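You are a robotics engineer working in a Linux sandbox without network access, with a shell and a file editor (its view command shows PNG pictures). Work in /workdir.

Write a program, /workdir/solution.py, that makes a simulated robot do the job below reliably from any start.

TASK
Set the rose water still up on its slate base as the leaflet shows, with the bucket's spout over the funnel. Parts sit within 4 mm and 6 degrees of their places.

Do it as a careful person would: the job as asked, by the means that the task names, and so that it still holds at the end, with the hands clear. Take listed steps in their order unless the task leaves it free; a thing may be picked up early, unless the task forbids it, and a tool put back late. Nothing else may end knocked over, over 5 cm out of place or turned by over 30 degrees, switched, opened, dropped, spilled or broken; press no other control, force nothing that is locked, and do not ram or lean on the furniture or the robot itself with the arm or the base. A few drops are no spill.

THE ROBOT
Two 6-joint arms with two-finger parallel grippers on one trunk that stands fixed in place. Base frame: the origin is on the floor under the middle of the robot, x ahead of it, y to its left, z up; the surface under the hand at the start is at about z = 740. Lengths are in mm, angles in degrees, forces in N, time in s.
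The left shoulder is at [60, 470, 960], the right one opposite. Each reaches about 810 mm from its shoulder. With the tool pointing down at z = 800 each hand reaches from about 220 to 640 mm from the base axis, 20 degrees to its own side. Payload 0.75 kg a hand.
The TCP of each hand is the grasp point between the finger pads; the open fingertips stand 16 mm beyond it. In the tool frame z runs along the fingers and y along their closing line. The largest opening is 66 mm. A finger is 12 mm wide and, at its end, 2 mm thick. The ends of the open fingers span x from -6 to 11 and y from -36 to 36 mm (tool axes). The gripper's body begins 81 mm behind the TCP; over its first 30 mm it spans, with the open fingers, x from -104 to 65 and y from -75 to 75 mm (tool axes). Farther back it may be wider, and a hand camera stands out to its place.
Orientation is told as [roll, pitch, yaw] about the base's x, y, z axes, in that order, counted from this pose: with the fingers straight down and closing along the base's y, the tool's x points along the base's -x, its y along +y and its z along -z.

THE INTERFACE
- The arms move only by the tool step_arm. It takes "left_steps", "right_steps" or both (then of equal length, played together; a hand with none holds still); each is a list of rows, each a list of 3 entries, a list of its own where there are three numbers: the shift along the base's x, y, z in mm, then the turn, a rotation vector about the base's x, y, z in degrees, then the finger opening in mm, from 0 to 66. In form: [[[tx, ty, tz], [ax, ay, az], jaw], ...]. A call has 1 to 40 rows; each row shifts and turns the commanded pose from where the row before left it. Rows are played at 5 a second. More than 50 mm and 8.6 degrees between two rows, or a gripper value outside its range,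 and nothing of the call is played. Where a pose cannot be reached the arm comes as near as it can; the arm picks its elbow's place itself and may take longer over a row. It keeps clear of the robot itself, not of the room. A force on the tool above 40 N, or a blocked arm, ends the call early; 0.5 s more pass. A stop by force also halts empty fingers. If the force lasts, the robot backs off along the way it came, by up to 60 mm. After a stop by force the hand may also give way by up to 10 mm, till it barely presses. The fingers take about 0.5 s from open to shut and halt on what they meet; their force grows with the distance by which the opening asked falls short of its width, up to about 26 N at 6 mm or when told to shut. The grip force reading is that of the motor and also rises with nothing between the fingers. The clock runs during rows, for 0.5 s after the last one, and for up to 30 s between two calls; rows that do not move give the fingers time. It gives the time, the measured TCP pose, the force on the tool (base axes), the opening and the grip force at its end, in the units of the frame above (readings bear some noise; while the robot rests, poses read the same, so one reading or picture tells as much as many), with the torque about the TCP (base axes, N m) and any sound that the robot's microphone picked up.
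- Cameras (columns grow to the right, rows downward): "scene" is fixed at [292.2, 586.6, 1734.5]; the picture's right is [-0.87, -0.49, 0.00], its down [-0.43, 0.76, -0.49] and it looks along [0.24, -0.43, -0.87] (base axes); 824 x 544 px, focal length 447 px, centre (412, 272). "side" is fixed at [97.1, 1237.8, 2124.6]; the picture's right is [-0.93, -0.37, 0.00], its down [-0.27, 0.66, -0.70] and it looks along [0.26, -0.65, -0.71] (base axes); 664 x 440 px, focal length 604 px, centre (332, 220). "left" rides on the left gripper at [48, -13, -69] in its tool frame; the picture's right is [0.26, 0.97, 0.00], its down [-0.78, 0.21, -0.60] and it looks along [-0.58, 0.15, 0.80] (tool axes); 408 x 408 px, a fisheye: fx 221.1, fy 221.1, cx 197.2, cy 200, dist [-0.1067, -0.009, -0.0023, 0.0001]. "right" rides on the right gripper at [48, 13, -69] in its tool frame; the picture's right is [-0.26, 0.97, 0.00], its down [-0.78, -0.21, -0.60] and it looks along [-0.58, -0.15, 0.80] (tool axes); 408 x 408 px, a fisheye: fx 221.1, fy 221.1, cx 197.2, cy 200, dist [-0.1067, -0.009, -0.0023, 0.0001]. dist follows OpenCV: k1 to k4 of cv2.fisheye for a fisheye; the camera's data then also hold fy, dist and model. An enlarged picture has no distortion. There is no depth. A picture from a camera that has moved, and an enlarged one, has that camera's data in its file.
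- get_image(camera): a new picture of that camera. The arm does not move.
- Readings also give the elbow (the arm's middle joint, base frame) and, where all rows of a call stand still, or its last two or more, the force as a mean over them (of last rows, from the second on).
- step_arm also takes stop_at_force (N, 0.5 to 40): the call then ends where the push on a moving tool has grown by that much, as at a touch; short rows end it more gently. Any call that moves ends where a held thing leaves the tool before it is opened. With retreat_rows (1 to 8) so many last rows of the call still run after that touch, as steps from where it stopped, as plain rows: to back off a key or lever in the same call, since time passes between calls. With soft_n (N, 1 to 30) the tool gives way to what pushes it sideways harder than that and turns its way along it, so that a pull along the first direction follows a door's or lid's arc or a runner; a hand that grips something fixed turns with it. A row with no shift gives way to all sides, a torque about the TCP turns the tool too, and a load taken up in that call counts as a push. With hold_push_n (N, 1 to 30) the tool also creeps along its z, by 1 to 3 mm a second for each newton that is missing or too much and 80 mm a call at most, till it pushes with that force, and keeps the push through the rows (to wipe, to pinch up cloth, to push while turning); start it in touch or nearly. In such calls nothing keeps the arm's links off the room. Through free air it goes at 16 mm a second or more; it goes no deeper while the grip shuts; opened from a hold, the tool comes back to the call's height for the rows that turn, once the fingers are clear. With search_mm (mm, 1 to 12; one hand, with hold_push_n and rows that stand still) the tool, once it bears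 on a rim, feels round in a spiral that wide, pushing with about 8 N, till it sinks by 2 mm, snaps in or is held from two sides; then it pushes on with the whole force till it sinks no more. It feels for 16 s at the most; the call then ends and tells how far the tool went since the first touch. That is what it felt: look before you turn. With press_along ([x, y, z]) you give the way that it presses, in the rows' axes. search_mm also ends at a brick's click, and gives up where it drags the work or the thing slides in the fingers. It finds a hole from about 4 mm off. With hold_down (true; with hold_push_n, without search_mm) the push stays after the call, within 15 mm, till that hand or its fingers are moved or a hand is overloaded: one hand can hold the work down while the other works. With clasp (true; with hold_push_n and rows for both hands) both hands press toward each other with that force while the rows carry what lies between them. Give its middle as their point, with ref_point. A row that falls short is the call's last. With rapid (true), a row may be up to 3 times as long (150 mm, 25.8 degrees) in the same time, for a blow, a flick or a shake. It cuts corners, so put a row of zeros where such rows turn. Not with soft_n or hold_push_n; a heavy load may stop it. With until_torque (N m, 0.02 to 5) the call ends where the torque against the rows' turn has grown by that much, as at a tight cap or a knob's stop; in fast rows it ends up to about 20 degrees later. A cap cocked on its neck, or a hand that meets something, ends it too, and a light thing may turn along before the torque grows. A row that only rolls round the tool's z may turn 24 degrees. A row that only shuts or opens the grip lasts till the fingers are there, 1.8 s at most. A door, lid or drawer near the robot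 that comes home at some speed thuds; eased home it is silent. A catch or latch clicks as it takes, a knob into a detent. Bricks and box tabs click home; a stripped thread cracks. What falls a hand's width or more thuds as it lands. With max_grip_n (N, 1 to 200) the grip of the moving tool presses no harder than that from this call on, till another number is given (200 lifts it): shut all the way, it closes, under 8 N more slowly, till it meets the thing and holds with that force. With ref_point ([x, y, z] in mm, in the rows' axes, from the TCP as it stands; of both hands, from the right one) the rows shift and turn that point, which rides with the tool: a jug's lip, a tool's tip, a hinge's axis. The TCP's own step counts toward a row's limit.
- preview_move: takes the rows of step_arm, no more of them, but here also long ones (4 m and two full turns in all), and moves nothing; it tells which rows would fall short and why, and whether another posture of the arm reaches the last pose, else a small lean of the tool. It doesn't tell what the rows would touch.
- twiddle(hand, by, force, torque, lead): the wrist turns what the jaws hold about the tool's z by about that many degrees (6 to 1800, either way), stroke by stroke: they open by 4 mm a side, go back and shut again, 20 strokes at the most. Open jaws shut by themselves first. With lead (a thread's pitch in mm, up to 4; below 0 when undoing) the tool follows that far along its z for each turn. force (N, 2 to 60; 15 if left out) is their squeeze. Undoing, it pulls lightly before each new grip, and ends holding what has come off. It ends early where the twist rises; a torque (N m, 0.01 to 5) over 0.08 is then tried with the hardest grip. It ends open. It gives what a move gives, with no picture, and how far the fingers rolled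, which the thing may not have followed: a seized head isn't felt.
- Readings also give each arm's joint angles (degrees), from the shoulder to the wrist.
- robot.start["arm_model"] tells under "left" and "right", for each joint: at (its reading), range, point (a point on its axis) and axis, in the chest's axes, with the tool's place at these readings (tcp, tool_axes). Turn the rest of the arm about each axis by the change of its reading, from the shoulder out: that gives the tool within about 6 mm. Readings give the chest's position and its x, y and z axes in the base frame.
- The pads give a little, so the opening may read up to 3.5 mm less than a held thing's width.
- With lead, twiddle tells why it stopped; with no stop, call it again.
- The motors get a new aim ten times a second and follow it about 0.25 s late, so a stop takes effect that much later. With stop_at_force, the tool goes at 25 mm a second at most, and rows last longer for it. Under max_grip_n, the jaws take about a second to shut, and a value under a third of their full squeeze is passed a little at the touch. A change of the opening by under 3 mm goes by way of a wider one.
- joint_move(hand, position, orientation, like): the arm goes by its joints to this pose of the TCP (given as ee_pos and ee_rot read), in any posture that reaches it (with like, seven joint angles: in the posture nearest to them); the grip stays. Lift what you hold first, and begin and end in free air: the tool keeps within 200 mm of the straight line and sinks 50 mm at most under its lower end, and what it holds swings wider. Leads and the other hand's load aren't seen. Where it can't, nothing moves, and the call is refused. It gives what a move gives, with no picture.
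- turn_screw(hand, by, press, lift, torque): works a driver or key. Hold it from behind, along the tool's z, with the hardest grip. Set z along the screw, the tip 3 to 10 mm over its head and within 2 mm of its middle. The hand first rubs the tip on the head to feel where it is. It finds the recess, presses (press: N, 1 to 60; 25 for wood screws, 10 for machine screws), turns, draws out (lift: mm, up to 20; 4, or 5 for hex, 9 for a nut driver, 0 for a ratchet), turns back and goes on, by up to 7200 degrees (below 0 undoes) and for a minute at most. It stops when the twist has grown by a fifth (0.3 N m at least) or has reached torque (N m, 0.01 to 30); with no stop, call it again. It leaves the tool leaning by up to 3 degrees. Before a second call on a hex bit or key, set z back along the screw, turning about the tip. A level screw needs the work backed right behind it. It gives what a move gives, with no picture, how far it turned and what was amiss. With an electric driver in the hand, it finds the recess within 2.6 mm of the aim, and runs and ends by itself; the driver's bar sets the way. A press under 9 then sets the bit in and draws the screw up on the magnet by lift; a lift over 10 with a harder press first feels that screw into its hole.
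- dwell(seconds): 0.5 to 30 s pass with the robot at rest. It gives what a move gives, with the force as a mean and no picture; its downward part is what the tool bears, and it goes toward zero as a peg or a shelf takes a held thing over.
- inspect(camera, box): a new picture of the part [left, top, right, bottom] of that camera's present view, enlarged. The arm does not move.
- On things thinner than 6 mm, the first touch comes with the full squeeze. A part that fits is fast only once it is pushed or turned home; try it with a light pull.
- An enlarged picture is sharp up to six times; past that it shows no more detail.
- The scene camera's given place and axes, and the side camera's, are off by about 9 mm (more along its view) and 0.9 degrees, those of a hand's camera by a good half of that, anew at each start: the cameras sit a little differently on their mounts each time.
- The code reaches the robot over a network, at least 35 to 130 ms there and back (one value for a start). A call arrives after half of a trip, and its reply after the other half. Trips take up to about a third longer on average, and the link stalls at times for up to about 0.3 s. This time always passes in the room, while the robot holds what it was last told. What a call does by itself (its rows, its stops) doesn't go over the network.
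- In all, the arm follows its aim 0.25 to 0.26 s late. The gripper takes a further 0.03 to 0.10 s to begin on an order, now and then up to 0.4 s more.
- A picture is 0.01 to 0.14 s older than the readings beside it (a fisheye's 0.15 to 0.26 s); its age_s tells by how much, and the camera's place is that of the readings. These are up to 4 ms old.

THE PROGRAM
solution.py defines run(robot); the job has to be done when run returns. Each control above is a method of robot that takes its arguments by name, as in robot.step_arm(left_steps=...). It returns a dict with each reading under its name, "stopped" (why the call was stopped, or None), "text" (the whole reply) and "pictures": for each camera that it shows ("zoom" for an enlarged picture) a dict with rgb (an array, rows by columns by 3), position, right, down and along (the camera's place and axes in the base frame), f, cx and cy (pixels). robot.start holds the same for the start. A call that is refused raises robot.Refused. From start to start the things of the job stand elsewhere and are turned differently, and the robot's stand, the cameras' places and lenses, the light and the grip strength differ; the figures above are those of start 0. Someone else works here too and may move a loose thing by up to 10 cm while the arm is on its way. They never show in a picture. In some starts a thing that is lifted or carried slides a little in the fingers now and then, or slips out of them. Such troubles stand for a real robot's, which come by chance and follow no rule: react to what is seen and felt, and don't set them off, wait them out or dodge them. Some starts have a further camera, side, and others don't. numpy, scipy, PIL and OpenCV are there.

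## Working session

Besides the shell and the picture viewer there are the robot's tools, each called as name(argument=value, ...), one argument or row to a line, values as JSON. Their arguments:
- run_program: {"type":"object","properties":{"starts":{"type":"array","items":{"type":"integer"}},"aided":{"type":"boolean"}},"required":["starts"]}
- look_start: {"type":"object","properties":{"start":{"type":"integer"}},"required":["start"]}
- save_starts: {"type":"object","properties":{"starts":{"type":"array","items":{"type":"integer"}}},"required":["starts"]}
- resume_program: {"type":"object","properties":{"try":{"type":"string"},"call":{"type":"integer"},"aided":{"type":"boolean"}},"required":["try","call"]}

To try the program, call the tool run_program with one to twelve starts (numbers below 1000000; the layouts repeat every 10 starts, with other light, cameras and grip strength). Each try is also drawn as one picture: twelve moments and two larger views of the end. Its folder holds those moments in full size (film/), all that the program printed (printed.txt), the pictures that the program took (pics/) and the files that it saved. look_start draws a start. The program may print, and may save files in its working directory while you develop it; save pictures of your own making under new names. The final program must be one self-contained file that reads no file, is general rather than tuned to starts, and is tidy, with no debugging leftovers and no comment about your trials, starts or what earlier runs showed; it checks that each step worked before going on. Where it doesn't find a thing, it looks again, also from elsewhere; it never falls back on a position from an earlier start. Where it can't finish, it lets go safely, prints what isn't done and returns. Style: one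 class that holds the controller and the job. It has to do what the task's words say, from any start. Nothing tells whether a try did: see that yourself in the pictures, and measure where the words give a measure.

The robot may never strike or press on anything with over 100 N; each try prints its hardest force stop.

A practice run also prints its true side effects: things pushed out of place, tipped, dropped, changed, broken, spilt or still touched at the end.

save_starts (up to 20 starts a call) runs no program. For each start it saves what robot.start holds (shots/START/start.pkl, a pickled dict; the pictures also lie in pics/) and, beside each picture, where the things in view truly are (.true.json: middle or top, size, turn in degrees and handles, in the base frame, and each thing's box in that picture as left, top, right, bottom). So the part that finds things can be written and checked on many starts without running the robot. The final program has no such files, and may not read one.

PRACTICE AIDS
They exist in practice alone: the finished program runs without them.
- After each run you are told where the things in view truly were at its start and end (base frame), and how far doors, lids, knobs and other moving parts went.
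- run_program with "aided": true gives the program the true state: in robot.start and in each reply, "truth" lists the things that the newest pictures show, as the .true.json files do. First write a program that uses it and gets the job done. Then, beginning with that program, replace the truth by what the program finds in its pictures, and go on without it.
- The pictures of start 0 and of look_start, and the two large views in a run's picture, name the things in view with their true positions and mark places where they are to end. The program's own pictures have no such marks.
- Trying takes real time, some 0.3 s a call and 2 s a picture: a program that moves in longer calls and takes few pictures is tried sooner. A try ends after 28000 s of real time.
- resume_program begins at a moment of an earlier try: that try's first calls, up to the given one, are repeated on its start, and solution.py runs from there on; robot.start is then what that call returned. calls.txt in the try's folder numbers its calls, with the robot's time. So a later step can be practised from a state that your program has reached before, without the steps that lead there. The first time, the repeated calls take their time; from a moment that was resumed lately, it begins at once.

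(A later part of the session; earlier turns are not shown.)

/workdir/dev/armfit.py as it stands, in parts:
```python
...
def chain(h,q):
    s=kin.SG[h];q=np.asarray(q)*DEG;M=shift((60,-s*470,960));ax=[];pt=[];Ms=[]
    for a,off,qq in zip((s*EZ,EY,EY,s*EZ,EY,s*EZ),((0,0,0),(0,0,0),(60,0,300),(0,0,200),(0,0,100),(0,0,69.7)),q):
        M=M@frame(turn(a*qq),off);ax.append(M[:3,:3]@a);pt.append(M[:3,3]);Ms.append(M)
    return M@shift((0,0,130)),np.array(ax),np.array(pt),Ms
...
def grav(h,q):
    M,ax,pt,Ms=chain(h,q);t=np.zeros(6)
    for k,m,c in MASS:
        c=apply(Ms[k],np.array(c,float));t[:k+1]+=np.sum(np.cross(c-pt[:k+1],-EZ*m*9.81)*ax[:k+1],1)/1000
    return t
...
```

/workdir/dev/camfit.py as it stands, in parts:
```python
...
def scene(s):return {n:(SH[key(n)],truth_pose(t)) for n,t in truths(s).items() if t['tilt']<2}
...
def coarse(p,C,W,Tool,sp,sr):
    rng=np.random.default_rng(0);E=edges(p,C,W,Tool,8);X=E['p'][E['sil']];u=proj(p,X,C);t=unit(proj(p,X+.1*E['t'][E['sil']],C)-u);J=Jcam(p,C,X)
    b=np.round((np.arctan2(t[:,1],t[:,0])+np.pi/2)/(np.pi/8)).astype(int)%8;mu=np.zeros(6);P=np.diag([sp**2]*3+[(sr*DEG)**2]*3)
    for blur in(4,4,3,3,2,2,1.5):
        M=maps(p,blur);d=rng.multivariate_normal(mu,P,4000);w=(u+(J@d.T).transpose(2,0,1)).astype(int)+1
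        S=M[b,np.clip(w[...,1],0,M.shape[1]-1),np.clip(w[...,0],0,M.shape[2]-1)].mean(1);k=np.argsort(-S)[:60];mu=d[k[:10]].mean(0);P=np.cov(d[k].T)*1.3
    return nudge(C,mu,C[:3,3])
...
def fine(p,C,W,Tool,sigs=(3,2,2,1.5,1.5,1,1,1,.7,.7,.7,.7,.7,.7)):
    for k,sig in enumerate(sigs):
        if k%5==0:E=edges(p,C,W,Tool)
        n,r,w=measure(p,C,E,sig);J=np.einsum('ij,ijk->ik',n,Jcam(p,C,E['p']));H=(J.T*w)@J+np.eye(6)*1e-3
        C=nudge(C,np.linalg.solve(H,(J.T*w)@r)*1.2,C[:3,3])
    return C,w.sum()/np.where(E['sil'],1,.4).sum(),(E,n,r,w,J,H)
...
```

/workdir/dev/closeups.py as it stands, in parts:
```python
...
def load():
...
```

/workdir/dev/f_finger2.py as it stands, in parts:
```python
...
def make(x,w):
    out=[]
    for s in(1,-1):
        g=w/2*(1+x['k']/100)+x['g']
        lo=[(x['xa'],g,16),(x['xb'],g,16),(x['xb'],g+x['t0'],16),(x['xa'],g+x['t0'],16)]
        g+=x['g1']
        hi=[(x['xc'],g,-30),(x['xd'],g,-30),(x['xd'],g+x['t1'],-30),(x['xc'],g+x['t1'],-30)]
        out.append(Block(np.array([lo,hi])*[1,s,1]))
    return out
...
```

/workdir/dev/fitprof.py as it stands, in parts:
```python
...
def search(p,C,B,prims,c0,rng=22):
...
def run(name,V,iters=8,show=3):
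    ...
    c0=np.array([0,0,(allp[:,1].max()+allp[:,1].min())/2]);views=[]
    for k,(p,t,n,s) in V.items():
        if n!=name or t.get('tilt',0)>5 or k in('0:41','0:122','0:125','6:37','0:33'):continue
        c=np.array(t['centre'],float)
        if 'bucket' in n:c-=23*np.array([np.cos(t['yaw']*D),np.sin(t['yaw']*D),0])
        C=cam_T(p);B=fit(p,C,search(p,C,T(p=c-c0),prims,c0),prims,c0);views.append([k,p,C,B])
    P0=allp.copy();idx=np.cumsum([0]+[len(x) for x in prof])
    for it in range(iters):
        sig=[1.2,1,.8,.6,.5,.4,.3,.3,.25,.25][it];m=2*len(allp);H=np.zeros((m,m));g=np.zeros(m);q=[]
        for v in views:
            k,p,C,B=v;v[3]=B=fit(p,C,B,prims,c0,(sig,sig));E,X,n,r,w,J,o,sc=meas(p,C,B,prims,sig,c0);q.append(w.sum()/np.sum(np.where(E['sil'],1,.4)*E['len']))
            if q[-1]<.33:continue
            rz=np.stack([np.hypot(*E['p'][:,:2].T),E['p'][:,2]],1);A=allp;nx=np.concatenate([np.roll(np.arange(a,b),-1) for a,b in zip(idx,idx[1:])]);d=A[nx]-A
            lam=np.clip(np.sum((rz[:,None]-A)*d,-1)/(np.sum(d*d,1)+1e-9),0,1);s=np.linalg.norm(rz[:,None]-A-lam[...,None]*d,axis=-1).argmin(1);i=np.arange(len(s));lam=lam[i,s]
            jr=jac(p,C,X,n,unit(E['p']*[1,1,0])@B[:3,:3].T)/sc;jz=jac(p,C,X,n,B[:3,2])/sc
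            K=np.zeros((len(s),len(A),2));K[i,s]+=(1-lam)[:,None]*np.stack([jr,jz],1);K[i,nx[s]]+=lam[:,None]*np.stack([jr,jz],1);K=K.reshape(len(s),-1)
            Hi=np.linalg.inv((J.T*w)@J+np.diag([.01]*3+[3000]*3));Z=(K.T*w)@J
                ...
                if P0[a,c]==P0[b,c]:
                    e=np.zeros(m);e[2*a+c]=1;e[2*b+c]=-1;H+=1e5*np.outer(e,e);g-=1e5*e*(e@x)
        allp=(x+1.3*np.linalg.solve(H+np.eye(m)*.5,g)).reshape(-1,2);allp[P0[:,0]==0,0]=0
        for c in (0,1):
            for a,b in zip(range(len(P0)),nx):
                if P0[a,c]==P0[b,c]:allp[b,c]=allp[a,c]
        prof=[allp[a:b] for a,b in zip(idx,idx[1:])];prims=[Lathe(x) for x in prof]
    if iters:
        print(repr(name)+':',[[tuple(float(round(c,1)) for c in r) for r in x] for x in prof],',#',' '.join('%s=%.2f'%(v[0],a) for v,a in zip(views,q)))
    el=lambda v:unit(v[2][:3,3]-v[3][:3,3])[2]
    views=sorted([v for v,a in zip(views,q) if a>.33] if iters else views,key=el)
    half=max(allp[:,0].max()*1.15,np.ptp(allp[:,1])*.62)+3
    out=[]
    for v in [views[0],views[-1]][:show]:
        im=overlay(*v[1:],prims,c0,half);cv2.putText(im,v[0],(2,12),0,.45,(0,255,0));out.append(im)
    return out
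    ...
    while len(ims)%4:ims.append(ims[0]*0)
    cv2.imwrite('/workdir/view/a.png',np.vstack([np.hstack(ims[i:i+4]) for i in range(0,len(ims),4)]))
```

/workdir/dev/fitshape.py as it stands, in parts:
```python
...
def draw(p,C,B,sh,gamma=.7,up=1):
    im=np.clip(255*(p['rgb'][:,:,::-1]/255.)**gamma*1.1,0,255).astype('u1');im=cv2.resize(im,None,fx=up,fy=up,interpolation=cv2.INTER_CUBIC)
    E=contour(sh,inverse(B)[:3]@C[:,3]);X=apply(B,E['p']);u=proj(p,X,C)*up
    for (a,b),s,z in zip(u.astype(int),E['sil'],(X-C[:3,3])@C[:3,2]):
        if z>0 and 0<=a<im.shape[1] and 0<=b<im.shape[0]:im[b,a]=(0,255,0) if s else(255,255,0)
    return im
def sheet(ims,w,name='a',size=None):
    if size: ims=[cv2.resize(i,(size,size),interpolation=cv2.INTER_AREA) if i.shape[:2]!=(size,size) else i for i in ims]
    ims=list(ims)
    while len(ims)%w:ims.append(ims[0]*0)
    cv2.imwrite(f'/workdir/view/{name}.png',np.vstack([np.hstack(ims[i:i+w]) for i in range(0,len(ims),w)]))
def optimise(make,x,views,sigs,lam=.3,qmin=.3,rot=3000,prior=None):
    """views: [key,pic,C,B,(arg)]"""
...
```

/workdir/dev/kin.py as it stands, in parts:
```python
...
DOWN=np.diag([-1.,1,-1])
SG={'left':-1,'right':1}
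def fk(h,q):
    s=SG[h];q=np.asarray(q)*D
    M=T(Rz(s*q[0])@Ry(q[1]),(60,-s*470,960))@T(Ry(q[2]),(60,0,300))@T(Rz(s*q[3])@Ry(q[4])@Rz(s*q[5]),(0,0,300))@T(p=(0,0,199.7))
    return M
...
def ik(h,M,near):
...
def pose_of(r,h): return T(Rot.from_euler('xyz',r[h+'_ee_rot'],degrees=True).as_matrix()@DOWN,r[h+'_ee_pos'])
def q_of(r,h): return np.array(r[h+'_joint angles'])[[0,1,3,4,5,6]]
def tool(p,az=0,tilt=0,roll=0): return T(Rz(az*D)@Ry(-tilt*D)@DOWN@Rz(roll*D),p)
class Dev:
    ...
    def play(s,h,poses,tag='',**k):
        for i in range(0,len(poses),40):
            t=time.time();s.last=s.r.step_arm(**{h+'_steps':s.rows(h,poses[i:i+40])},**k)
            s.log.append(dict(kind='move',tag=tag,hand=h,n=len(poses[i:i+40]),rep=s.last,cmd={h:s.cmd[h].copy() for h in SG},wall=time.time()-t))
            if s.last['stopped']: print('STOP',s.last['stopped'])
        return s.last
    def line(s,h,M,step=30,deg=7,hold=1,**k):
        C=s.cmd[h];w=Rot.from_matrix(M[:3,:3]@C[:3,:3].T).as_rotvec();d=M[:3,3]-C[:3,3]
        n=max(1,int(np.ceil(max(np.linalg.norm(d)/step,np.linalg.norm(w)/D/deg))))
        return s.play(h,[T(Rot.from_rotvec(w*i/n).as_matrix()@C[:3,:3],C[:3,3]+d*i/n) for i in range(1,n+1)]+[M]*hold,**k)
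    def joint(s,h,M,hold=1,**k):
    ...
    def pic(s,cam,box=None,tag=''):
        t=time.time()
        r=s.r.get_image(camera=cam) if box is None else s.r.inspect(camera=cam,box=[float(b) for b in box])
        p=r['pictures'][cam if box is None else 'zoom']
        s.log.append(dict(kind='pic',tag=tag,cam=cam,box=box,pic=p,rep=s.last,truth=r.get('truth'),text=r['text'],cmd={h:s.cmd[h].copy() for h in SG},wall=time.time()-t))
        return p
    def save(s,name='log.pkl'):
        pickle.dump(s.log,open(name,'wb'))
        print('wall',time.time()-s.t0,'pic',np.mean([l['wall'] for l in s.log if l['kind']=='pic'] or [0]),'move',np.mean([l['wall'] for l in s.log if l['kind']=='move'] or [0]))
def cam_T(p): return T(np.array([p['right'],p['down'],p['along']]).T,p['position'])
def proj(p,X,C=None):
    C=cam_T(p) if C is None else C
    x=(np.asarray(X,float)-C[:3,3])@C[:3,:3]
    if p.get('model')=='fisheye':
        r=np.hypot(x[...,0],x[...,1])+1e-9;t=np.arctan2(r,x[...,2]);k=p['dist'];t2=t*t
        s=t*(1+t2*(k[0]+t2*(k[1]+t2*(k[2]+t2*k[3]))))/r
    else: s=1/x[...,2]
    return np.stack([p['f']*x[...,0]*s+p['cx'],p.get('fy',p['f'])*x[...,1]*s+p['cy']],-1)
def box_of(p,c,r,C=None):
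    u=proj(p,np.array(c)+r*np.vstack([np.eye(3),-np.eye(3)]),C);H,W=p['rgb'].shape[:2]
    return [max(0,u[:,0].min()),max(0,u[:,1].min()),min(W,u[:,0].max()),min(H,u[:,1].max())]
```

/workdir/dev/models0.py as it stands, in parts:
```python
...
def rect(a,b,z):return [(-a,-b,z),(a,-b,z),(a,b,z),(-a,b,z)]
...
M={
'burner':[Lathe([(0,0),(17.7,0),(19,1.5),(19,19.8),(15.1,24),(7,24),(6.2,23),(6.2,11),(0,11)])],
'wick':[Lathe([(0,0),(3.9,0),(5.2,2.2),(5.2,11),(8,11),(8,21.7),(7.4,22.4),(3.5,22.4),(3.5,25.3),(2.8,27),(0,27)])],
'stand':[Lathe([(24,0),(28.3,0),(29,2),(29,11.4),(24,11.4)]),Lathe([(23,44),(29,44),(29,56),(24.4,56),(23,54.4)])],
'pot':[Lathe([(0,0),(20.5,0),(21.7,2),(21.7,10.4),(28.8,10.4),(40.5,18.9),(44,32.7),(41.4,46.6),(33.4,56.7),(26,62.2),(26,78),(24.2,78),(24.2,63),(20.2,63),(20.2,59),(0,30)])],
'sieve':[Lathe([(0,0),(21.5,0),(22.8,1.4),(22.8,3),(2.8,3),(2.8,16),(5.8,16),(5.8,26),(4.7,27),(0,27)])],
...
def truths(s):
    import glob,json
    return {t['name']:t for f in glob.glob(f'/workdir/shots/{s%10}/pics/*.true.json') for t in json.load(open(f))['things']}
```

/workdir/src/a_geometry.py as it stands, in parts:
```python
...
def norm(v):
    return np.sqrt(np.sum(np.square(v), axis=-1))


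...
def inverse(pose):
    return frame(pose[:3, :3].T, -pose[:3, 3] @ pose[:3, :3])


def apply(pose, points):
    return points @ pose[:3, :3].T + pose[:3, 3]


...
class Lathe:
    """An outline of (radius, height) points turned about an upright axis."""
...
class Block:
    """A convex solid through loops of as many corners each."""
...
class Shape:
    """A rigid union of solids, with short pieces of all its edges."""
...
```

View /workdir/view/a.png

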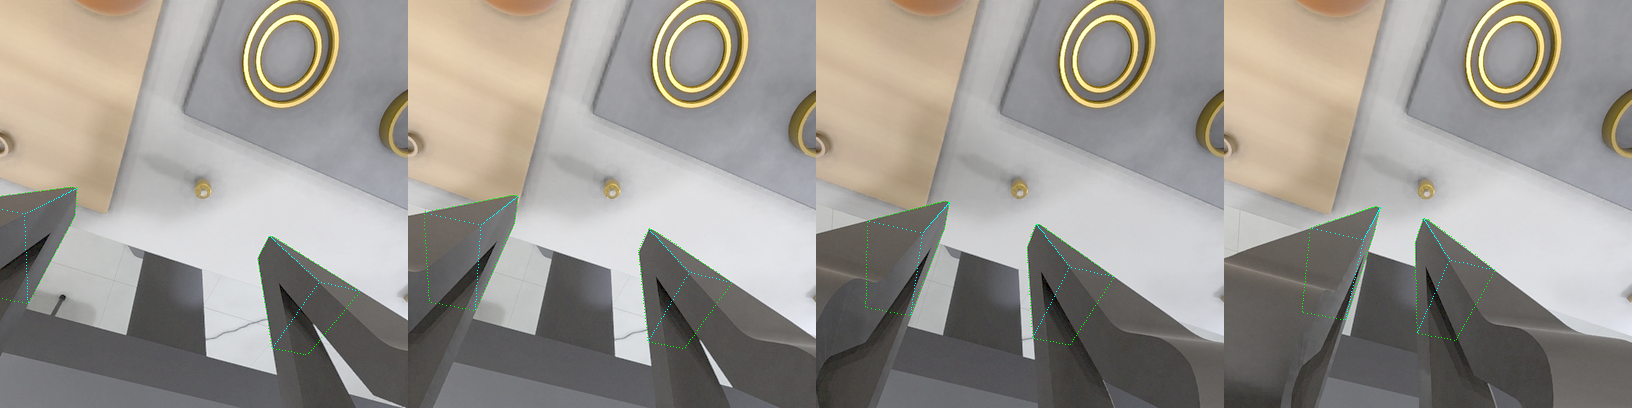

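```bash
cd /workdir/dev; export OMP_NUM_THREADS=1 OPENBLAS_NUM_THREADS=1
sed -i "s/,'k':0}/}/; s/\*(1+x\['k'\]\/100)//" f_finger2.py; python3 f_finger2.py
cat > boards.py <<'E'
from camfit import *
acc={}
for s in range(10):
    st=pickle.load(open(f'/workdir/shots/{s}/start.pkl','rb'));W=scene(s)
    for cam in('left','right'):
        p=st['pictures'][cam];C0=cam_T(p);Tl=pose_of(st,cam);rel=inverse(C0)@Tl
        try:C=coarse(p,C0,W,Tl,8,2.5);C,q,x=fine(p,C,W,C@rel,(3,2,1.5,1,1))
        except Exception as e:continue
        for n,(sh,B) in W.items():
            if 'board' in n and ('boiler' in n)==(cam=='left'):
                g=np.arange(-160,160)+.5;X=apply(B,np.stack(np.broadcast_arrays(g[None],g[::-1,None],12.),-1));u=proj(p,X,C).astype('f4')-.5
                im=cv2.remap(p['rgb'][:,:,::-1],u[...,0],u[...,1],cv2.INTER_CUBIC);acc.setdefault(n,[]).append(im)
print([(t['name'],t['centre'][:2],t['size'],t['yaw']) for s in range(10) for t in truths(s).values() if 'board' in t['name']])
ims=[]
for n,v in acc.items():
    m=cv2.resize(np.median(v,0).astype('u1'),None,fx=2,fy=2,interpolation=cv2.INTER_CUBIC)
    for g in range(-150,151,50):cv2.line(m,(320+2*g,0),(320+2*g,8),(0,255,0));cv2.line(m,(0,320+2*g),(8,320+2*g),(0,255,0))
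    ims.append(m);print(n)
sheet(ims,2)
E
python3 boards.py
```

```text
{'g': -0.17, 'g1': 4.82, 'xa': -1.54, 'xb': 8.3, 'xc': -18.96, 'xd': 17.29, 't0': 1.5, 't1': 17.23} [0.65 0.65 0.66 0.68 0.75 0.68 0.64 0.62 0.67 0.67 0.66 0.66 0.69 0.65 0.68 0.67 0.65 0.65]
[ 4.99  1.27 -5.46 -0.    0.   -0.01] [0.03 0.04 0.18 0.18 0.18 0.18 0.05 0.05 0.3  0.46 0.5  0.   0.   0.   0.21 0.09 0.14 0.   0.   0.  ]
[('boiler parts board', [471.0, 294.0], [250.0, 290.0, 17.0], -90.0), ('cooler parts board', [490.0, -385.0], [250.0, 290.0, 25.0], -90.0), ('boiler parts board', [440.0, 295.0], [250.0, 290.0, 17.0], -90.0), ('boiler parts board', [501.0, 203.0], [250.0, 290.0, 17.0], -91.0), ('cooler parts board', [490.0, -385.0], [250.0, 290.0, 25.0], -90.0), ('cooler parts board', [440.0, -435.0], [250.0, 290.0, 25.0], -90.0), ('cooler parts board', [434.0, -322.0], [250.0, 290.0, 25.0], -91.0), ('cooler parts board', [494.0, -352.0], [250.0, 290.0, 25.0], -91.0), ('cooler parts board', [473.0, -174.0], [250.0, 290.0, 25.0], -90.0), ('boiler parts board', [440.0, 295.0], [250.0, 290.0, 17.0], -90.0)]
boiler parts board
cooler parts board
```

View /workdir/view/a.png

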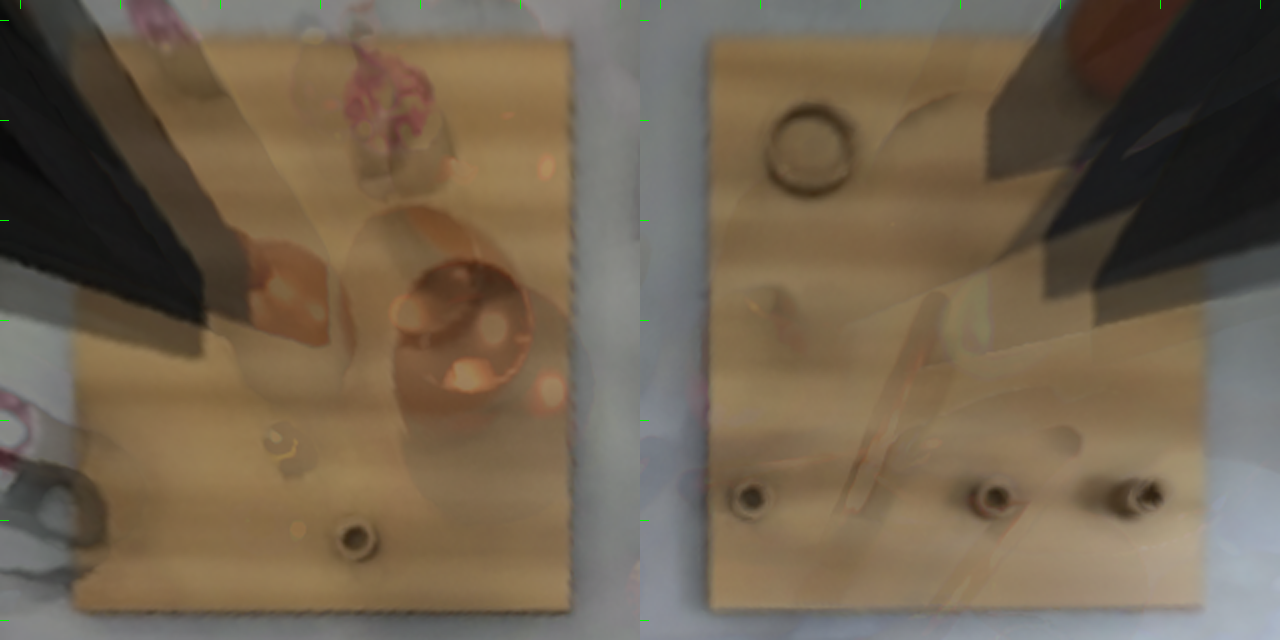

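```bash
cd /workdir/dev; export OMP_NUM_THREADS=1 OPENBLAS_NUM_THREADS=1
cat > f_slate2.py <<'E'
from camfit import *
import closeups
from models0 import rect
def ring(x,a,b,z,h,c):return Lathe([(a,z),(b,z),(b,h),(a+c,h),(a,h-c)],at=(x,0,0))
def make(x):
    c=x['c'];z=x['z']
    return [Block([rect(150-c,65-c,0),rect(150,65,c),rect(150,65,z-c),rect(150-c,65-c,z)]),ring(x['x0'],x['a0'],x['b0'],z,x['h0'],1),ring(x['x0'],x['a1'],x['b1'],z,x['h1'],1),ring(x['x2'],x['a2'],x['b2'],z,34,1),ring(x['x3'],x['a3'],x['b3'],z,x['h3'],1)]
x=dict(c=1.5,z=20,x0=-92,a0=30.5,b0=34.5,h0=29,a1=20.5,b1=24,h1=25,x2=29,a2=22.6,b2=26.4,x3=101,a3=23.2,b3=27,h3=29.5)
sh=Shape(make(x));views=[]
if sys.argv[1]=='w':
  for s in(0,10):
    L=pickle.load(open(f'/workdir/runs/004_start{s}/log.pkl','rb'));O=pickle.load(open(f'camb_004_start{s}.pkl','rb'));B=scene(0)['slate still base'][1]
    for o in O[::3]:
        p=L[o['i']]['pic'];u=proj(p,apply(B,np.array(rect(150,65,20))),o['C'])
        if (norm(u-[197,200])<190).all():views.append([str(o['i']),p,o['C'],B])
    p=L[-2]['pic'];C=cam_T(p);B=fp.search(p,C,B,sh,sh.centre,30);B=fp.fit(p,C,B,sh,sh.centre,(3,2,2,1.5,1));views.append(['sc',p,C,B])
  x,q=optimise(make,x,views,[1.2,1,1,1,.8,.8,.6,.6],qmin=.25)
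  sheet([cv2.resize(draw(*views[-1][1:],Shape(make(x)),up=2),None,fx=1,fy=1)[200:800,300:1400]],1)
else:
  V=closeups.load()
  for k,(p,t,n,s) in V.items():
    if 'ring' not in n or k in('9:124','9:125','9:126'):continue
    B=scene(s)['slate still base'][1];C=cam_T(p)
    i=int(n[-1]);part=Shape([sh.solids[j] for j in ([1,2],[3],[4])[i]])
    B=fp.search(p,C,B,part,part.centre);B=fp.fit(p,C,B,part,part.centre,(1.5,1,1,.7));B=fp.fit(p,C,B,sh,part.centre,(3,2,1.5,1,.7));views.append([k,p,C,B])
  x,q=optimise(make,x,views,[.6,.5,.4,.4,.3,.3,.3,.25,.25],qmin=.25)
E
python3 f_slate2.py w & python3 f_slate2.py c; wait
```

```text
{'c': 0.27, 'z': 15.82, 'x0': -92.54, 'a0': 29.4, 'b0': 32.86, 'h0': 26.6, 'a1': 21.1, 'b1': 23.11, 'h1': 23.22, 'x2': 27.94, 'a2': 22.34, 'b2': 25.32, 'x3': 99.98, 'a3': 21.53, 'b3': 26.52, 'h3': 25.33}
3=0.66 9=0.70 15=0.76 21=0.66 33=0.80 39=0.71 45=0.68 115=0.67 121=0.70 127=0.72 133=0.65 139=0.67 145=0.70 151=0.70 sc=0.77 3=0.67 9=0.70 15=0.77 21=0.63 33=0.80 39=0.70 45=0.68 115=0.68 121=0.78 127=0.76 133=0.74 139=0.72 145=0.77 151=0.76 sc=0.79
{'c': 0.66, 'z': 17.98, 'x0': -92.22, 'a0': 29.66, 'b0': 33.1, 'h0': 28.08, 'a1': 19.74, 'b1': 23.19, 'h1': 23.05, 'x2': 28.08, 'a2': 22.52, 'b2': 25.96, 'x3': 100.44, 'a3': 22.78, 'b3': 26.27, 'h3': 27.98}
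3:86=0.70 3:90=0.67 3:102=0.72 3:106=0.80 3:123=0.84 3:124=0.84 3:125=0.84 6:90=0.82 6:94=0.79 6:98=0.68 6:102=0.74 6:106=0.75 6:123=0.83 6:124=0.83 6:125=0.68 9:5=0.79 9:9=0.71 9:95=0.74 9:99=0.49 9:103=0.78 9:107=0.70
```

View /workdir/view/a.png

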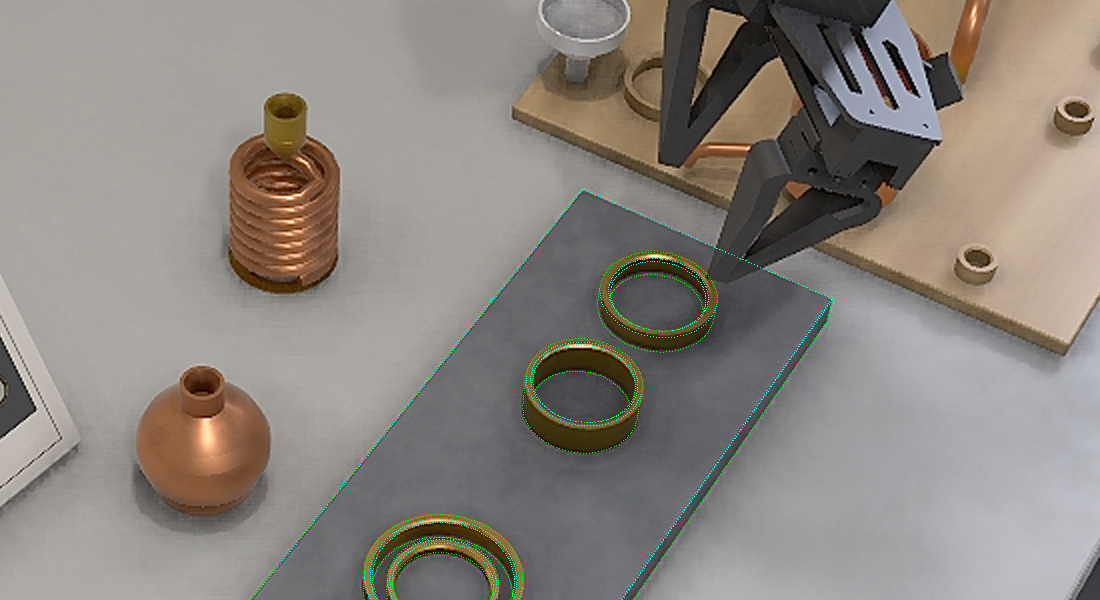

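```bash
cd /workdir/dev; export OMP_NUM_THREADS=1 OPENBLAS_NUM_THREADS=1
python3 - <<'E'
s=open('f_slate2.py').read()
s=s.replace("x=dict(c=1.5,z=20,x0=-92,a0=30.5,b0=34.5,h0=29,a1=20.5,b1=24,h1=25,x2=29,a2=22.6,b2=26.4,x3=101,a3=23.2,b3=27,h3=29.5)","x=dict(c=1.2,z=18,x0=-92,a0=30.5,b0=34,h0=28,a1=20.4,b1=23.8,h1=24,x2=28,a2=22.6,b2=26.1,x3=100,a3=23.2,b3=26.7,h3=28)")
s=s.replace("[.6,.5,.4,.4,.3,.3,.3,.25,.25],qmin=.25)","[.4,.3,.3,.25,.25,.2,.2,.2,.2],qmin=.25)\n  sheet([draw(*v[1:],Shape(make(x)),up=2) for v in views if v[0] in('3:102','9:5')],2)")
open('f_slate2.py','w').write(s)
E
python3 f_slate2.py c
```

```text
{'c': 0.92, 'z': 17.86, 'x0': -92.49, 'a0': 29.64, 'b0': 33.15, 'h0': 27.82, 'a1': 19.71, 'b1': 23.2, 'h1': 22.8, 'x2': 28.21, 'a2': 22.52, 'b2': 25.95, 'x3': 100.54, 'a3': 22.74, 'b3': 26.25, 'h3': 27.84}
3:86=0.71 3:90=0.82 3:102=0.78 3:106=0.78 3:123=0.81 3:124=0.83 3:125=0.82 6:90=0.80 6:94=0.78 6:98=0.78 6:102=0.77 6:106=0.73 6:123=0.81 6:124=0.81 6:125=0.78 9:5=0.79 9:9=0.72 9:95=0.75 9:99=0.67 9:103=0.75 9:107=0.67
```

View /workdir/view/a.png

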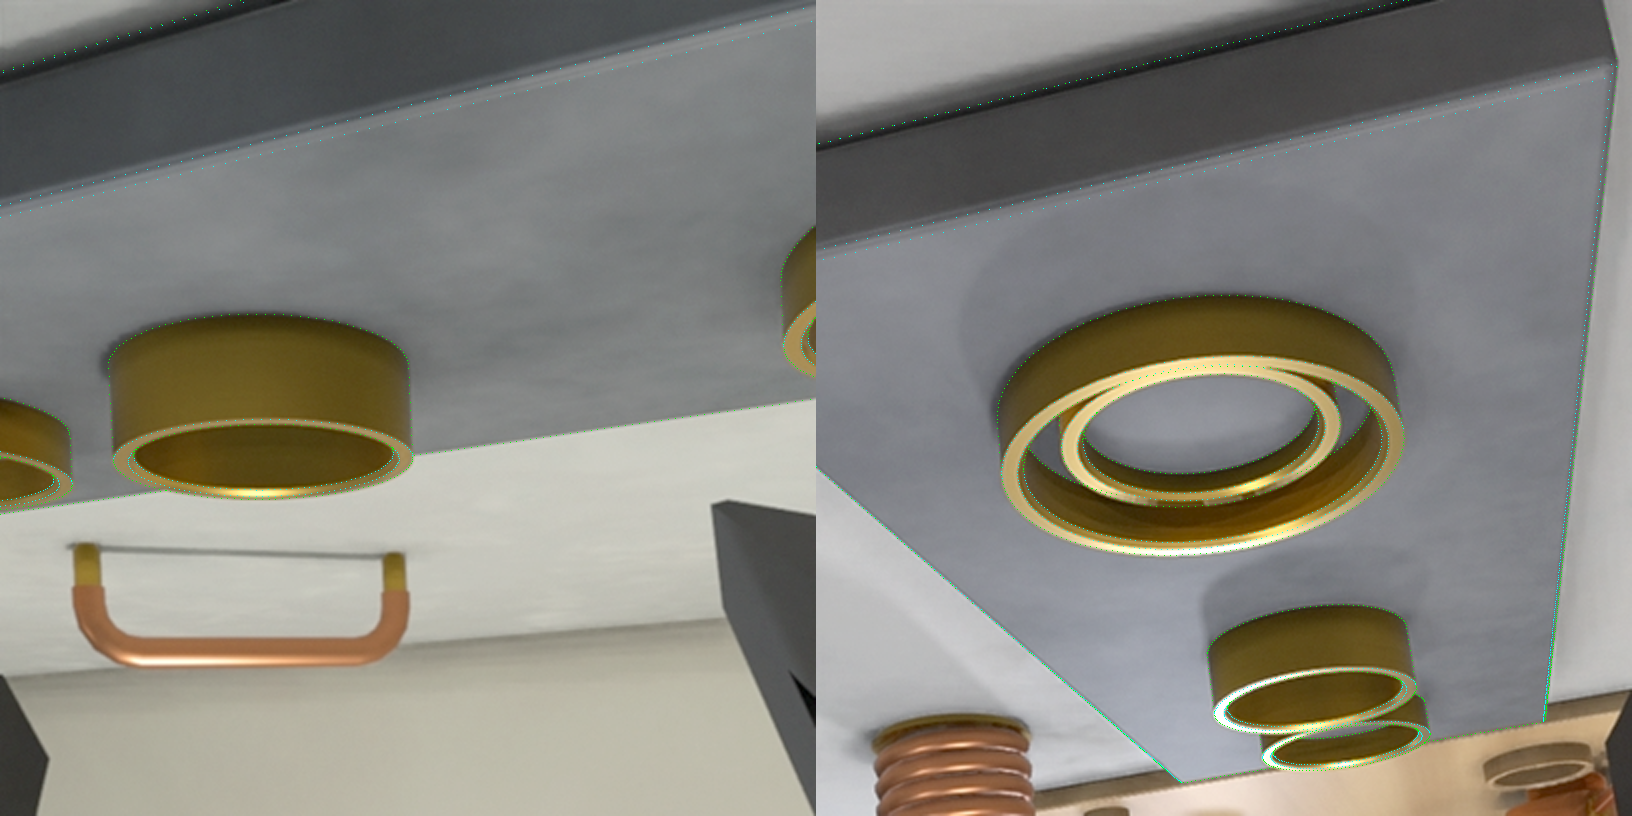

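```bash
cd /workdir/dev; export OMP_NUM_THREADS=1 OPENBLAS_NUM_THREADS=1
cat >> prof0.py <<'E'
PROF={
'spirit burner':[[(0,0),(17.7,0),(19,2),(19,19.8),(15.1,24),(7,24),(6,22.8),(6,11),(0,11)]],
'brass wick holder':[[(0,0),(3.9,0),(5.2,2.2),(5.2,11),(8,11),(8,21.7),(7.4,22.4),(3.5,22.4),(3.5,25.3),(2.8,27),(0,27)]],
'black pot stand':[[(24,0),(27.7,0),(29,2),(29,11.4),(24,11.4)],[(22.6,44),(29,44),(29,56),(24,56),(22.6,54.4)]],
'copper pot':[[(0,0),(20.5,0),(21.8,2),(21.8,10.4),(28.8,10.4),(40.5,18.9),(44,32.7),(41.4,46.6),(33.4,56.7),(26,62.2),(26,78),(24.4,78),(23.4,76.6),(23.4,63),(20.2,63),(20.2,59),(0,30)]],
'sieve plate':[[(0,0),(21.5,0),(22.8,1.4),(22.8,3),(2.8,3),(2.8,16),(5.8,16),(5.8,26),(4.7,27),(0,27)]],
'copper column':[[(0,0),(21.2,0),(22.6,2),(22.6,11.6),(26,11.6),(26,13),(26.6,13.5),(26.6,15.5),(26,16),(26,67),(26.6,67.5),(26.6,69.3),(26,69.8),(26,72),(24.4,72),(23.4,70.6),(23.4,29),(20.7,29),(20.7,1),(0,1)]],
'rose petal basket':[[(0,0),(21.3,0),(22.5,2),(22.5,28),(3,28),(3,46.8),(5.9,46.8),(5.9,57),(5,58),(0,58)]],
'onion dome':[[(0,0),(21.2,0),(22.6,2),(22.6,11.7),(25.8,11.7),(28.4,18.3),(29,26.7),(25.3,36.4),(18.5,42.6),(8.8,50.2),(8.8,62),(6.8,62),(5.6,60.5),(5.6,50),(0,50)]],
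'rose water bottle':[[(0,0),(20,0),(22,2.3),(22,61),(19.4,70),(8.8,78),(8.8,92),(7,92),(6,90.8),(6,70),(0,70)]],
'drip funnel':[[(0,0),(3.9,0),(5.3,2.5),(5.3,16.3),(22,34.1),(22,43),(20,43),(20,35),(3,17),(0,17)]],
'wooden pillar':[[(0,0),(20.4,0),(21.7,2),(21.7,23),(15.7,34.2),(15.7,112.7),(26,124.4),(26,136),(19.5,136),(18.3,134.6),(18.3,127),(0,127)]],
'cooling coil':[[(0,0),(24.5,0),(25.5,1),(25.5,3.2),(24.9,4),(24.9,57),(21.5,61),(18,57),(18,4),(0,4)],[(0,67.2),(3.8,67.2),(8.9,75.6),(8.9,93),(6.8,93),(5.6,91.6),(5.6,82),(0,82)]],
}
E
sed -i 's/sig=\[1.2,1,.8,.6,.5,.4,.3,.3,.25,.25\]\[it\]/sig=[.6,.5,.4,.35,.3,.25,.25,.2,.2,.2][it]/; s/round(c,1)/round(c,2)/' fitprof.py
sed -i "s#'/workdir/view/a.png',np.vstack(\[np.hstack(ims\[i:i+4\]) for i in range(0,len(ims),4)\])#'/workdir/view/prof_'+sys.argv[1]+'.png',np.vstack([np.hstack(ims[i:i+4]) for i in range(0,len(ims),4)])#" fitprof.py
(python3 fitprof.py burner wick pot sieve column > /tmp/p1 2>&1 & python3 fitprof.py basket dome bottle funnel pillar coil > /tmp/p2 2>&1; wait); cat /tmp/p1 /tmp/p2 | sed 's/,#.*//'
```

```text
'spirit burner': [[(0.0, 0.0), (17.62, 0.0), (19.0, 1.87), (19.0, 19.92), (15.04, 24.0), (6.95, 24.0), (6.68, 22.75), (6.68, 9.41), (0.0, 9.41)]] 
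'brass wick holder': [[(0.0, 0.0), (3.8, 0.0), (5.37, 2.46), (5.37, 11.21), (8.0, 11.21), (8.0, 21.48), (7.43, 22.28), (3.28, 22.28), (3.28, 25.26), (2.58, 27.0), (0.0, 27.0)]] 
'black pot stand': [[(24.52, 0.0), (27.52, 0.0), (29.0, 1.86), (29.0, 11.87), (24.52, 11.87)], [(22.87, 44.14), (29.0, 44.14), (29.0, 56.0), (24.43, 56.0), (22.87, 54.54)]] 
'copper pot': [[(0.0, -0.0), (21.35, -0.0), (22.5, 1.73), (22.5, 11.54), (32.68, 11.54), (40.83, 19.31), (44.0, 32.47), (41.07, 46.82), (33.19, 56.77), (26.06, 61.98), (26.06, 78.0), (24.69, 78.0), (23.39, 75.16), (23.39, 62.27), (19.94, 62.27), (19.94, 60.15), (0.0, 30.0)]] 
'sieve plate': [[(0.0, -0.0), (21.94, -0.0), (22.8, 1.5), (22.8, 3.03), (2.95, 3.03), (2.95, 15.96), (5.99, 15.96), (5.99, 25.71), (4.67, 27.0), (0.0, 27.0)]] 
'copper column': [[(0.0, -0.0), (22.12, -0.0), (22.42, 0.4), (22.42, 11.75), (26.24, 11.75), (26.24, 12.19), (26.6, 13.81), (26.6, 16.08), (26.07, 15.65), (26.07, 66.85), (26.6, 67.61), (26.6, 69.5), (26.04, 70.08), (26.04, 72.0), (24.67, 72.0), (23.47, 70.04), (23.47, 27.51), (21.15, 27.51), (21.15, 1.04), (0.0, 1.04)]] 
'rose petal basket': [[(0.0, 0.0), (20.31, 0.0), (22.5, 2.66), (22.5, 28.29), (2.98, 28.29), (2.98, 46.89), (6.01, 46.89), (6.01, 56.82), (5.1, 58.0), (0.0, 58.0)]] 
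'onion dome': [[(0.0, -0.0), (21.62, -0.0), (22.4, 0.87), (22.4, 11.92), (25.98, 11.92), (28.74, 19.19), (29.0, 27.31), (25.19, 36.67), (18.42, 42.76), (9.49, 50.04), (9.49, 62.0), (7.62, 62.0), (5.73, 59.5), (5.73, 50.0), (0.0, 50.0)]] 
'rose water bottle': [[(0.0, 0.0), (18.65, 0.0), (22.0, 2.38), (22.0, 60.16), (19.2, 70.15), (8.8, 78.51), (8.8, 92.0), (6.12, 92.0), (6.1, 92.09), (6.1, 70.0), (0.0, 70.0)]] 
'drip funnel': [[(0.0, -0.0), (4.07, -0.0), (5.44, 3.52), (5.44, 16.29), (22.0, 33.99), (22.0, 43.0), (20.51, 43.0), (20.51, 34.47), (2.66, 17.17), (0.0, 17.17)]] 
'wooden pillar': [[(0.0, -0.0), (21.64, -0.0), (21.93, 1.82), (21.93, 22.63), (15.86, 33.9), (15.86, 112.43), (26.0, 124.22), (26.0, 136.0), (19.72, 136.0), (18.35, 134.36), (18.35, 127.11), (0.0, 127.11)]] 
'cooling coil': [[(0.0, -0.0), (23.38, -0.0), (25.5, 2.49), (25.5, 3.93), (24.82, 3.92), (24.82, 56.86), (21.15, 60.96), (18.27, 55.98), (18.27, 5.59), (0.0, 5.59)], [(0.0, 66.41), (4.01, 66.41), (9.45, 75.76), (9.45, 93.0), (7.4, 93.0), (5.36, 90.12), (5.36, 82.05), (0.0, 82.05)]] 
```

```bash
cd /workdir/dev; export OMP_NUM_THREADS=1 OPENBLAS_NUM_THREADS=1
cat > lag.py <<'E'
from armfit import *
for run in('004_start0','004_start10'):
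  L=pickle.load(open(f'/workdir/runs/{run}/log.pkl','rb'))
  for h in('left','right'):
    A=[l for l in L if l['kind']=='move' and l['hand']==h and l['tag']=='big'];R=[]
    for a,b in zip(A,A[1:]):
        q=kin.ik(h,kin.pose_of(b['rep'],h),kin.q_of(b['rep'],h));c=kin.ik(h,b['cmd'][h],q);c0=kin.ik(h,a['cmd'][h],q)
        w=np.r_[b['rep'][h+'_ft_force'],b['rep'][h+'_ft_torque']];M,ax,pt,Ms=chain(h,q);tau=np.cross(ax,M[:3,3]-pt)@w[:3]/1000+ax@w[3:]
        R.append((c-q,np.sign(c-c0)*(abs(c-c0)>1.5),grav(h,q),tau,q-kin.q_of(b['rep'],h)))
    R=np.array(R);print(run,h,'ik-reading',R[:,4].mean(0),R[:,4].std(0))
    for j in range(6):
        k=R[:,1,j]!=0;X=np.c_[np.ones(k.sum()),R[k,1,j],R[k,2,j]];y=R[k,0,j];b=np.linalg.lstsq(X,y,rcond=1e-6)[0]
        X2=np.c_[np.ones(len(R)),R[:,3,j],R[:,2,j]];b2=np.linalg.lstsq(X2,R[:,0,j],rcond=1e-6)[0]
        print('  j',j,'c,db,g',b,'rms %.2f'%(y-X@b).std(),'| c,tau,g',b2,'rms %.2f'%(R[:,0,j]-X2@b2).std(),'g range',R[:,2,j].min().round(1),R[:,2,j].max().round(1))
p=[l for l in L if l['kind']=='pic'][0]['pic'];print({k:v for k,v in p.items() if k!='rgb'})
L=pickle.load(open('/workdir/runs/006_start10/log.pkl','rb'))
for l in L[:8]:
    if l['kind']=='pic' and l['box'] is not None:print(np.array(l['box']),{k:v for k,v in l['pic'].items() if k in('f','cx','cy','age_s')})
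from models0 import truths
for s in range(10):print(s,[(t['name'][:7],t['centre'],t['yaw']) for t in truths(s).values() if 'leaf' in t['name'] or 'board' in t['name']])
print([t for s in range(10) for t in truths(s).values() if 'leaf' in t['name']][:1])
E
python3 lag.py
```

```text
004_start0 left ik-reading [-0.   -0.09  0.11  0.02 -0.03  0.01] [0.04 0.04 0.06 0.06 0.07 0.06]
  j 0 c,db,g [0.18 0.23 0.  ] rms 0.35 | c,tau,g [ 0.29 -0.59  0.  ] rms 0.37 g range 0.0 0.0
  j 1 c,db,g [ 0.61  0.54 -0.17] rms 0.61 | c,tau,g [-0.92 -0.47  0.04] rms 0.69 g range 4.1 11.9
  j 2 c,db,g [ 1.56  0.35 -0.12] rms 1.04 | c,tau,g [ 2.67 -0.15 -0.32] rms 1.06 g range 4.8 5.6
  j 3 c,db,g [-1.06 -0.31 -1.67] rms 1.16 | c,tau,g [-0.67 -3.03  0.31] rms 1.13 g range -0.3 0.2
  j 4 c,db,g [-2.65  0.69  2.45] rms 1.24 | c,tau,g [-2.01  0.01  1.19] rms 1.39 g range 0.0 0.7
  j 5 c,db,g [  0.58   0.55 -42.16] rms 0.79 | c,tau,g [  0.56 -10.95 -43.86] rms 0.74 g range -0.0 0.1
004_start0 right ik-reading [-0.01 -0.07  0.11  0.03 -0.04  0.01] [0.03 0.04 0.06 0.07 0.07 0.07]
  j 0 c,db,g [0.38 0.17 0.  ] rms 0.36 | c,tau,g [ 0.39 -0.43  0.  ] rms 0.43 g range 0.0 0.0
  j 1 c,db,g [ 2.73  0.7  -0.36] rms 0.78 | c,tau,g [ 0.74 -0.29 -0.11] rms 0.91 g range 4.5 12.1
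  j 2 c,db,g [ 7.6   0.01 -1.29] rms 1.47 | c,tau,g [ 7.14 -0.04 -1.21] rms 1.45 g range 4.7 5.5
  j 3 c,db,g [-1.21  0.01 -6.19] rms 1.37 | c,tau,g [-1.12  4.14 -4.43] rms 1.25 g range -0.4 0.2
  j 4 c,db,g [-2.42 -0.08  2.22] rms 1.61 | c,tau,g [-2.41 -0.11  2.23] rms 1.61 g range -0.1 0.6
  j 5 c,db,g [  0.6    0.68 -25.19] rms 1.43 | c,tau,g [  0.63  -6.48 -15.47] rms 1.53 g range -0.1 0.1
004_start10 left ik-reading [ 0.   -0.08  0.11 -0.01 -0.03  0.07] [0.04 0.06 0.07 0.06 0.07 0.09]
  j 0 c,db,g [0.17 0.32 0.  ] rms 0.39 | c,tau,g [ 0.19 -0.41  0.  ] rms 0.49 g range 0.0 0.0
  j 1 c,db,g [ 0.88  0.51 -0.18] rms 0.60 | c,tau,g [-0.57 -0.2  -0.  ] rms 0.68 g range 4.1 11.9
  j 2 c,db,g [ 2.27  0.36 -0.24] rms 1.06 | c,tau,g [ 2.23 -0.2  -0.24] rms 1.08 g range 4.8 5.7
  j 3 c,db,g [-1.27 -0.39 -2.93] rms 1.09 | c,tau,g [-1.   -3.11 -0.3 ] rms 1.13 g range -0.3 0.2
  j 4 c,db,g [-2.77  0.67  2.33] rms 1.29 | c,tau,g [-2.22  0.15  1.18] rms 1.40 g range 0.0 0.7
  j 5 c,db,g [  0.53   0.75 -40.69] rms 0.94 | c,tau,g [  0.55 -12.22 -36.1 ] rms 0.83 g range -0.0 0.1
004_start10 right ik-reading [ 0.   -0.08  0.16  0.01 -0.08  0.05] [0.04 0.04 0.07 0.06 0.06 0.07]
  j 0 c,db,g [0.32 0.21 0.  ] rms 0.36 | c,tau,g [0.33 0.12 0.  ] rms 0.45 g range 0.0 0.0
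  j 1 c,db,g [ 2.31  0.64 -0.32] rms 0.71 | c,tau,g [ 0.43 -0.45 -0.08] rms 0.81 g range 4.4 12.1
  j 2 c,db,g [ 7.03  0.06 -1.18] rms 1.34 | c,tau,g [ 7.17  0.05 -1.21] rms 1.32 g range 4.7 5.5
  j 3 c,db,g [-1.15  0.01 -5.43] rms 1.36 | c,tau,g [-1.1  -3.46 -5.55] rms 1.32 g range -0.4 0.2
  j 4 c,db,g [-2.54 -0.06  2.69] rms 1.43 | c,tau,g [-2.39 -0.27  2.34] rms 1.41 g range -0.1 0.6
  j 5 c,db,g [  0.45   0.64 -24.36] rms 1.38 | c,tau,g [  0.54   0.63 -10.85] rms 1.48 g range -0.1 0.0
{'position': array([ 412. ,  114.6, 1009.3]), 'right': array([ 0.27,  0.96, -0.02]), 'down': array([ 0.72, -0.19,  0.67]), 'along': array([ 0.64, -0.2 , -0.74]), 'f': 221.1, 'cx': 197.2, 'cy': 200.0, 'fy': 221.1, 'dist': array([-0.11, -0.01, -0.  ,  0.  ]), 'model': 'fisheye', 'age_s': 0.201}
[139.43 139.   309.04 307.79] {'f': 418.1, 'cx': 127.6, 'cy': 137.3, 'age_s': 0.177}
[174.66 151.71 257.57 234.82] {'f': 1030.1, 'cx': 108.9, 'cy': 238.0, 'age_s': 0.163}
[401.46 162.47 537.06 274.02] {'f': 2385.7, 'cx': 132.4, 'cy': 534.2, 'age_s': 0.076}
0 [('boiler ', [471.0, 294.0, 748.0], -90.0)]
1 [('cooler ', [490.0, -385.0, 752.0], -90.0)]
2 [('boiler ', [440.0, 295.0, 748.0], -90.0)]
3 [('boiler ', [501.0, 203.0, 748.0], -91.0)]
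4 [('cooler ', [490.0, -385.0, 752.0], -90.0)]
5 [('cooler ', [440.0, -435.0, 752.0], -90.0)]
6 [('cooler ', [434.0, -322.0, 752.0], -91.0)]
7 [('cooler ', [494.0, -352.0, 752.0], -91.0)]
8 [('cooler ', [473.0, -174.0, 752.0], -90.0)]
9 [('boiler ', [440.0, 295.0, 748.0], -90.0)]
[]
```

```bash
cd /workdir; export OMP_NUM_THREADS=1
cat > dev/exp4.py <<'E'
import os,json,glob
def run(robot):
    st=int(os.getcwd().split('start')[-1])
    d=Dev(robot); rng=np.random.default_rng(st)
    def anchor(h,M):
        e=Rot.from_matrix(M[:3,:3]@DOWN.T).as_euler('xyz',degrees=True);q=ik(h,M,np.zeros(6))
        d.last=robot.joint_move(hand=h,position=M[:3,3].tolist(),orientation=e.tolist(),like=np.insert(q,2,0).tolist());d.cmd[h]=M
        d.log.append(dict(kind='move',tag='anchor',hand=h,n=0,rep=d.last,cmd={h:d.cmd[h].copy() for h in SG},wall=0));print(d.last['text'][:200])
    home={h:tool([330,-SG[h]*470,1080],0,10) for h in SG}
    for h in SG:anchor(h,home[h])
    if st>=20:
        h='left' if st%2==0 else 'right';s=-SG[h]
        def go(q,n,tag):d.play(h,[fk(h,q)]*n,tag=tag)
        for i in range(22):
            while True:
                p=np.array([rng.uniform(350,620),s*rng.uniform(-120,330),rng.uniform(940,1040)])
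                M=tool(p,np.degrees(np.arctan2(p[1]-s*470,p[0]-60))+rng.uniform(-15,15),rng.uniform(0,60),rng.uniform(-60,60))
                q=ik(h,M,np.zeros(6))
                if q is not None and q[2]>25 and q[4]>20:break
            sg=rng.choice([-1,1],6);d.joint(h,fk(h,q-2.2*sg),hold=1,tag='pre');d.joint(h,M,hold=3,tag='big')
        for M in(tool([520,s*20,930],-s*44,45,0),tool([450,s*150,960],-s*39,20,0)):
            q=ik(h,M,np.zeros(6));d.joint(h,fk(h,q-2),tag='pre');go(q,4,'up');a=ik(h,pose_of(d.last,h),q)-q
            d.joint(h,fk(h,q+2),tag='pre');go(q,4,'dn');b=ik(h,pose_of(d.last,h),q)-q
            c=-(a+b)/2;db=(b-a)/2;print(c,db)
            for i in range(36):
                cur=ik(h,pose_of(d.last,h),q);dl=np.zeros(6);dl[:3]=rng.choice([-1,0,1],3)*rng.choice([.05,.1,.2,.5],3);n=(2,4,7)[i%3]
                d.play(h,[fk(h,cur+c+dl+db*np.sign(dl))]*n+[fk(h,cur+c+dl)],tag='pulse');d.log[-1].update(dl=dl,cur=cur,c=c,db=db)
                if i%9==8:
                    d.last=robot.dwell(seconds=4);d.log.append(dict(kind='move',tag='dwell',hand=h,n=0,rep=d.last,cmd={h:d.cmd[h].copy() for h in SG},wall=0))
        return d.save()
    things={}
    for f in glob.glob(f'/workdir/shots/{st%10}/pics/*.true.json'):
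        for t in json.load(open(f))['things']:things[t['name']]=t
    def cell(p,C,x0,x1,y0,y1):
        X=np.array([(x,y,z) for x in np.linspace(x0,x1,3) for y in np.linspace(y0,y1,3) for z in(740,800)]);u=proj(p,X,C);H,W=p['rgb'].shape[:2]
        return [max(0,u[:,0].min()),max(0,u[:,1].min()),min(W,u[:,0].max()),min(H,u[:,1].max())]
    for cam in('scene','side'):
        if cam in robot.start['pictures']:
            for y in(-450,-150,150,450):
                b=cell(robot.start['pictures'][cam],None,270,790,y-190,y+190)
                if b[2]-b[0]>20 and b[3]-b[1]>20:d.pic(cam,b,tag='tile')
    for h in SG:
        s=-SG[h];p0=robot.start['pictures'][h];mount=np.linalg.inv(pose_of(robot.start,h))@cam_T(p0)
        for y,az in((115,-20),(345,-10),(575,0)):
            d.joint(h,tool([350,s*y,1090],s*az,18),hold=3);C=pose_of(d.last,h)@mount
            if y==345:
                d.pic(h,[30,90,380,330],tag='jaw');d.jaw[h]=30;d.line(h,d.cmd[h],hold=4);d.pic(h,[90,110,310,300],tag='jaw');d.jaw[h]=66;d.line(h,d.cmd[h],hold=4)
            for x0,x1 in((240,540),(490,830)):d.pic(h,cell(p0,C,x0,x1,s*y-150,s*y+150),tag='tile')
            for n,t in things.items():
                c=np.array(t['centre'],float)
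                if abs(c[1]-s*y)<=115 and 'board' not in n and 'slate' not in n:d.pic(h,box_of(p0,c+rng.normal(0,5,3),85,C),tag='part');d.log[-1]['thing']=t
        d.joint(h,home[h])
    d.save()
E
cat dev/kin.py dev/exp4.py > solution.py
```

```text
(no output)
```

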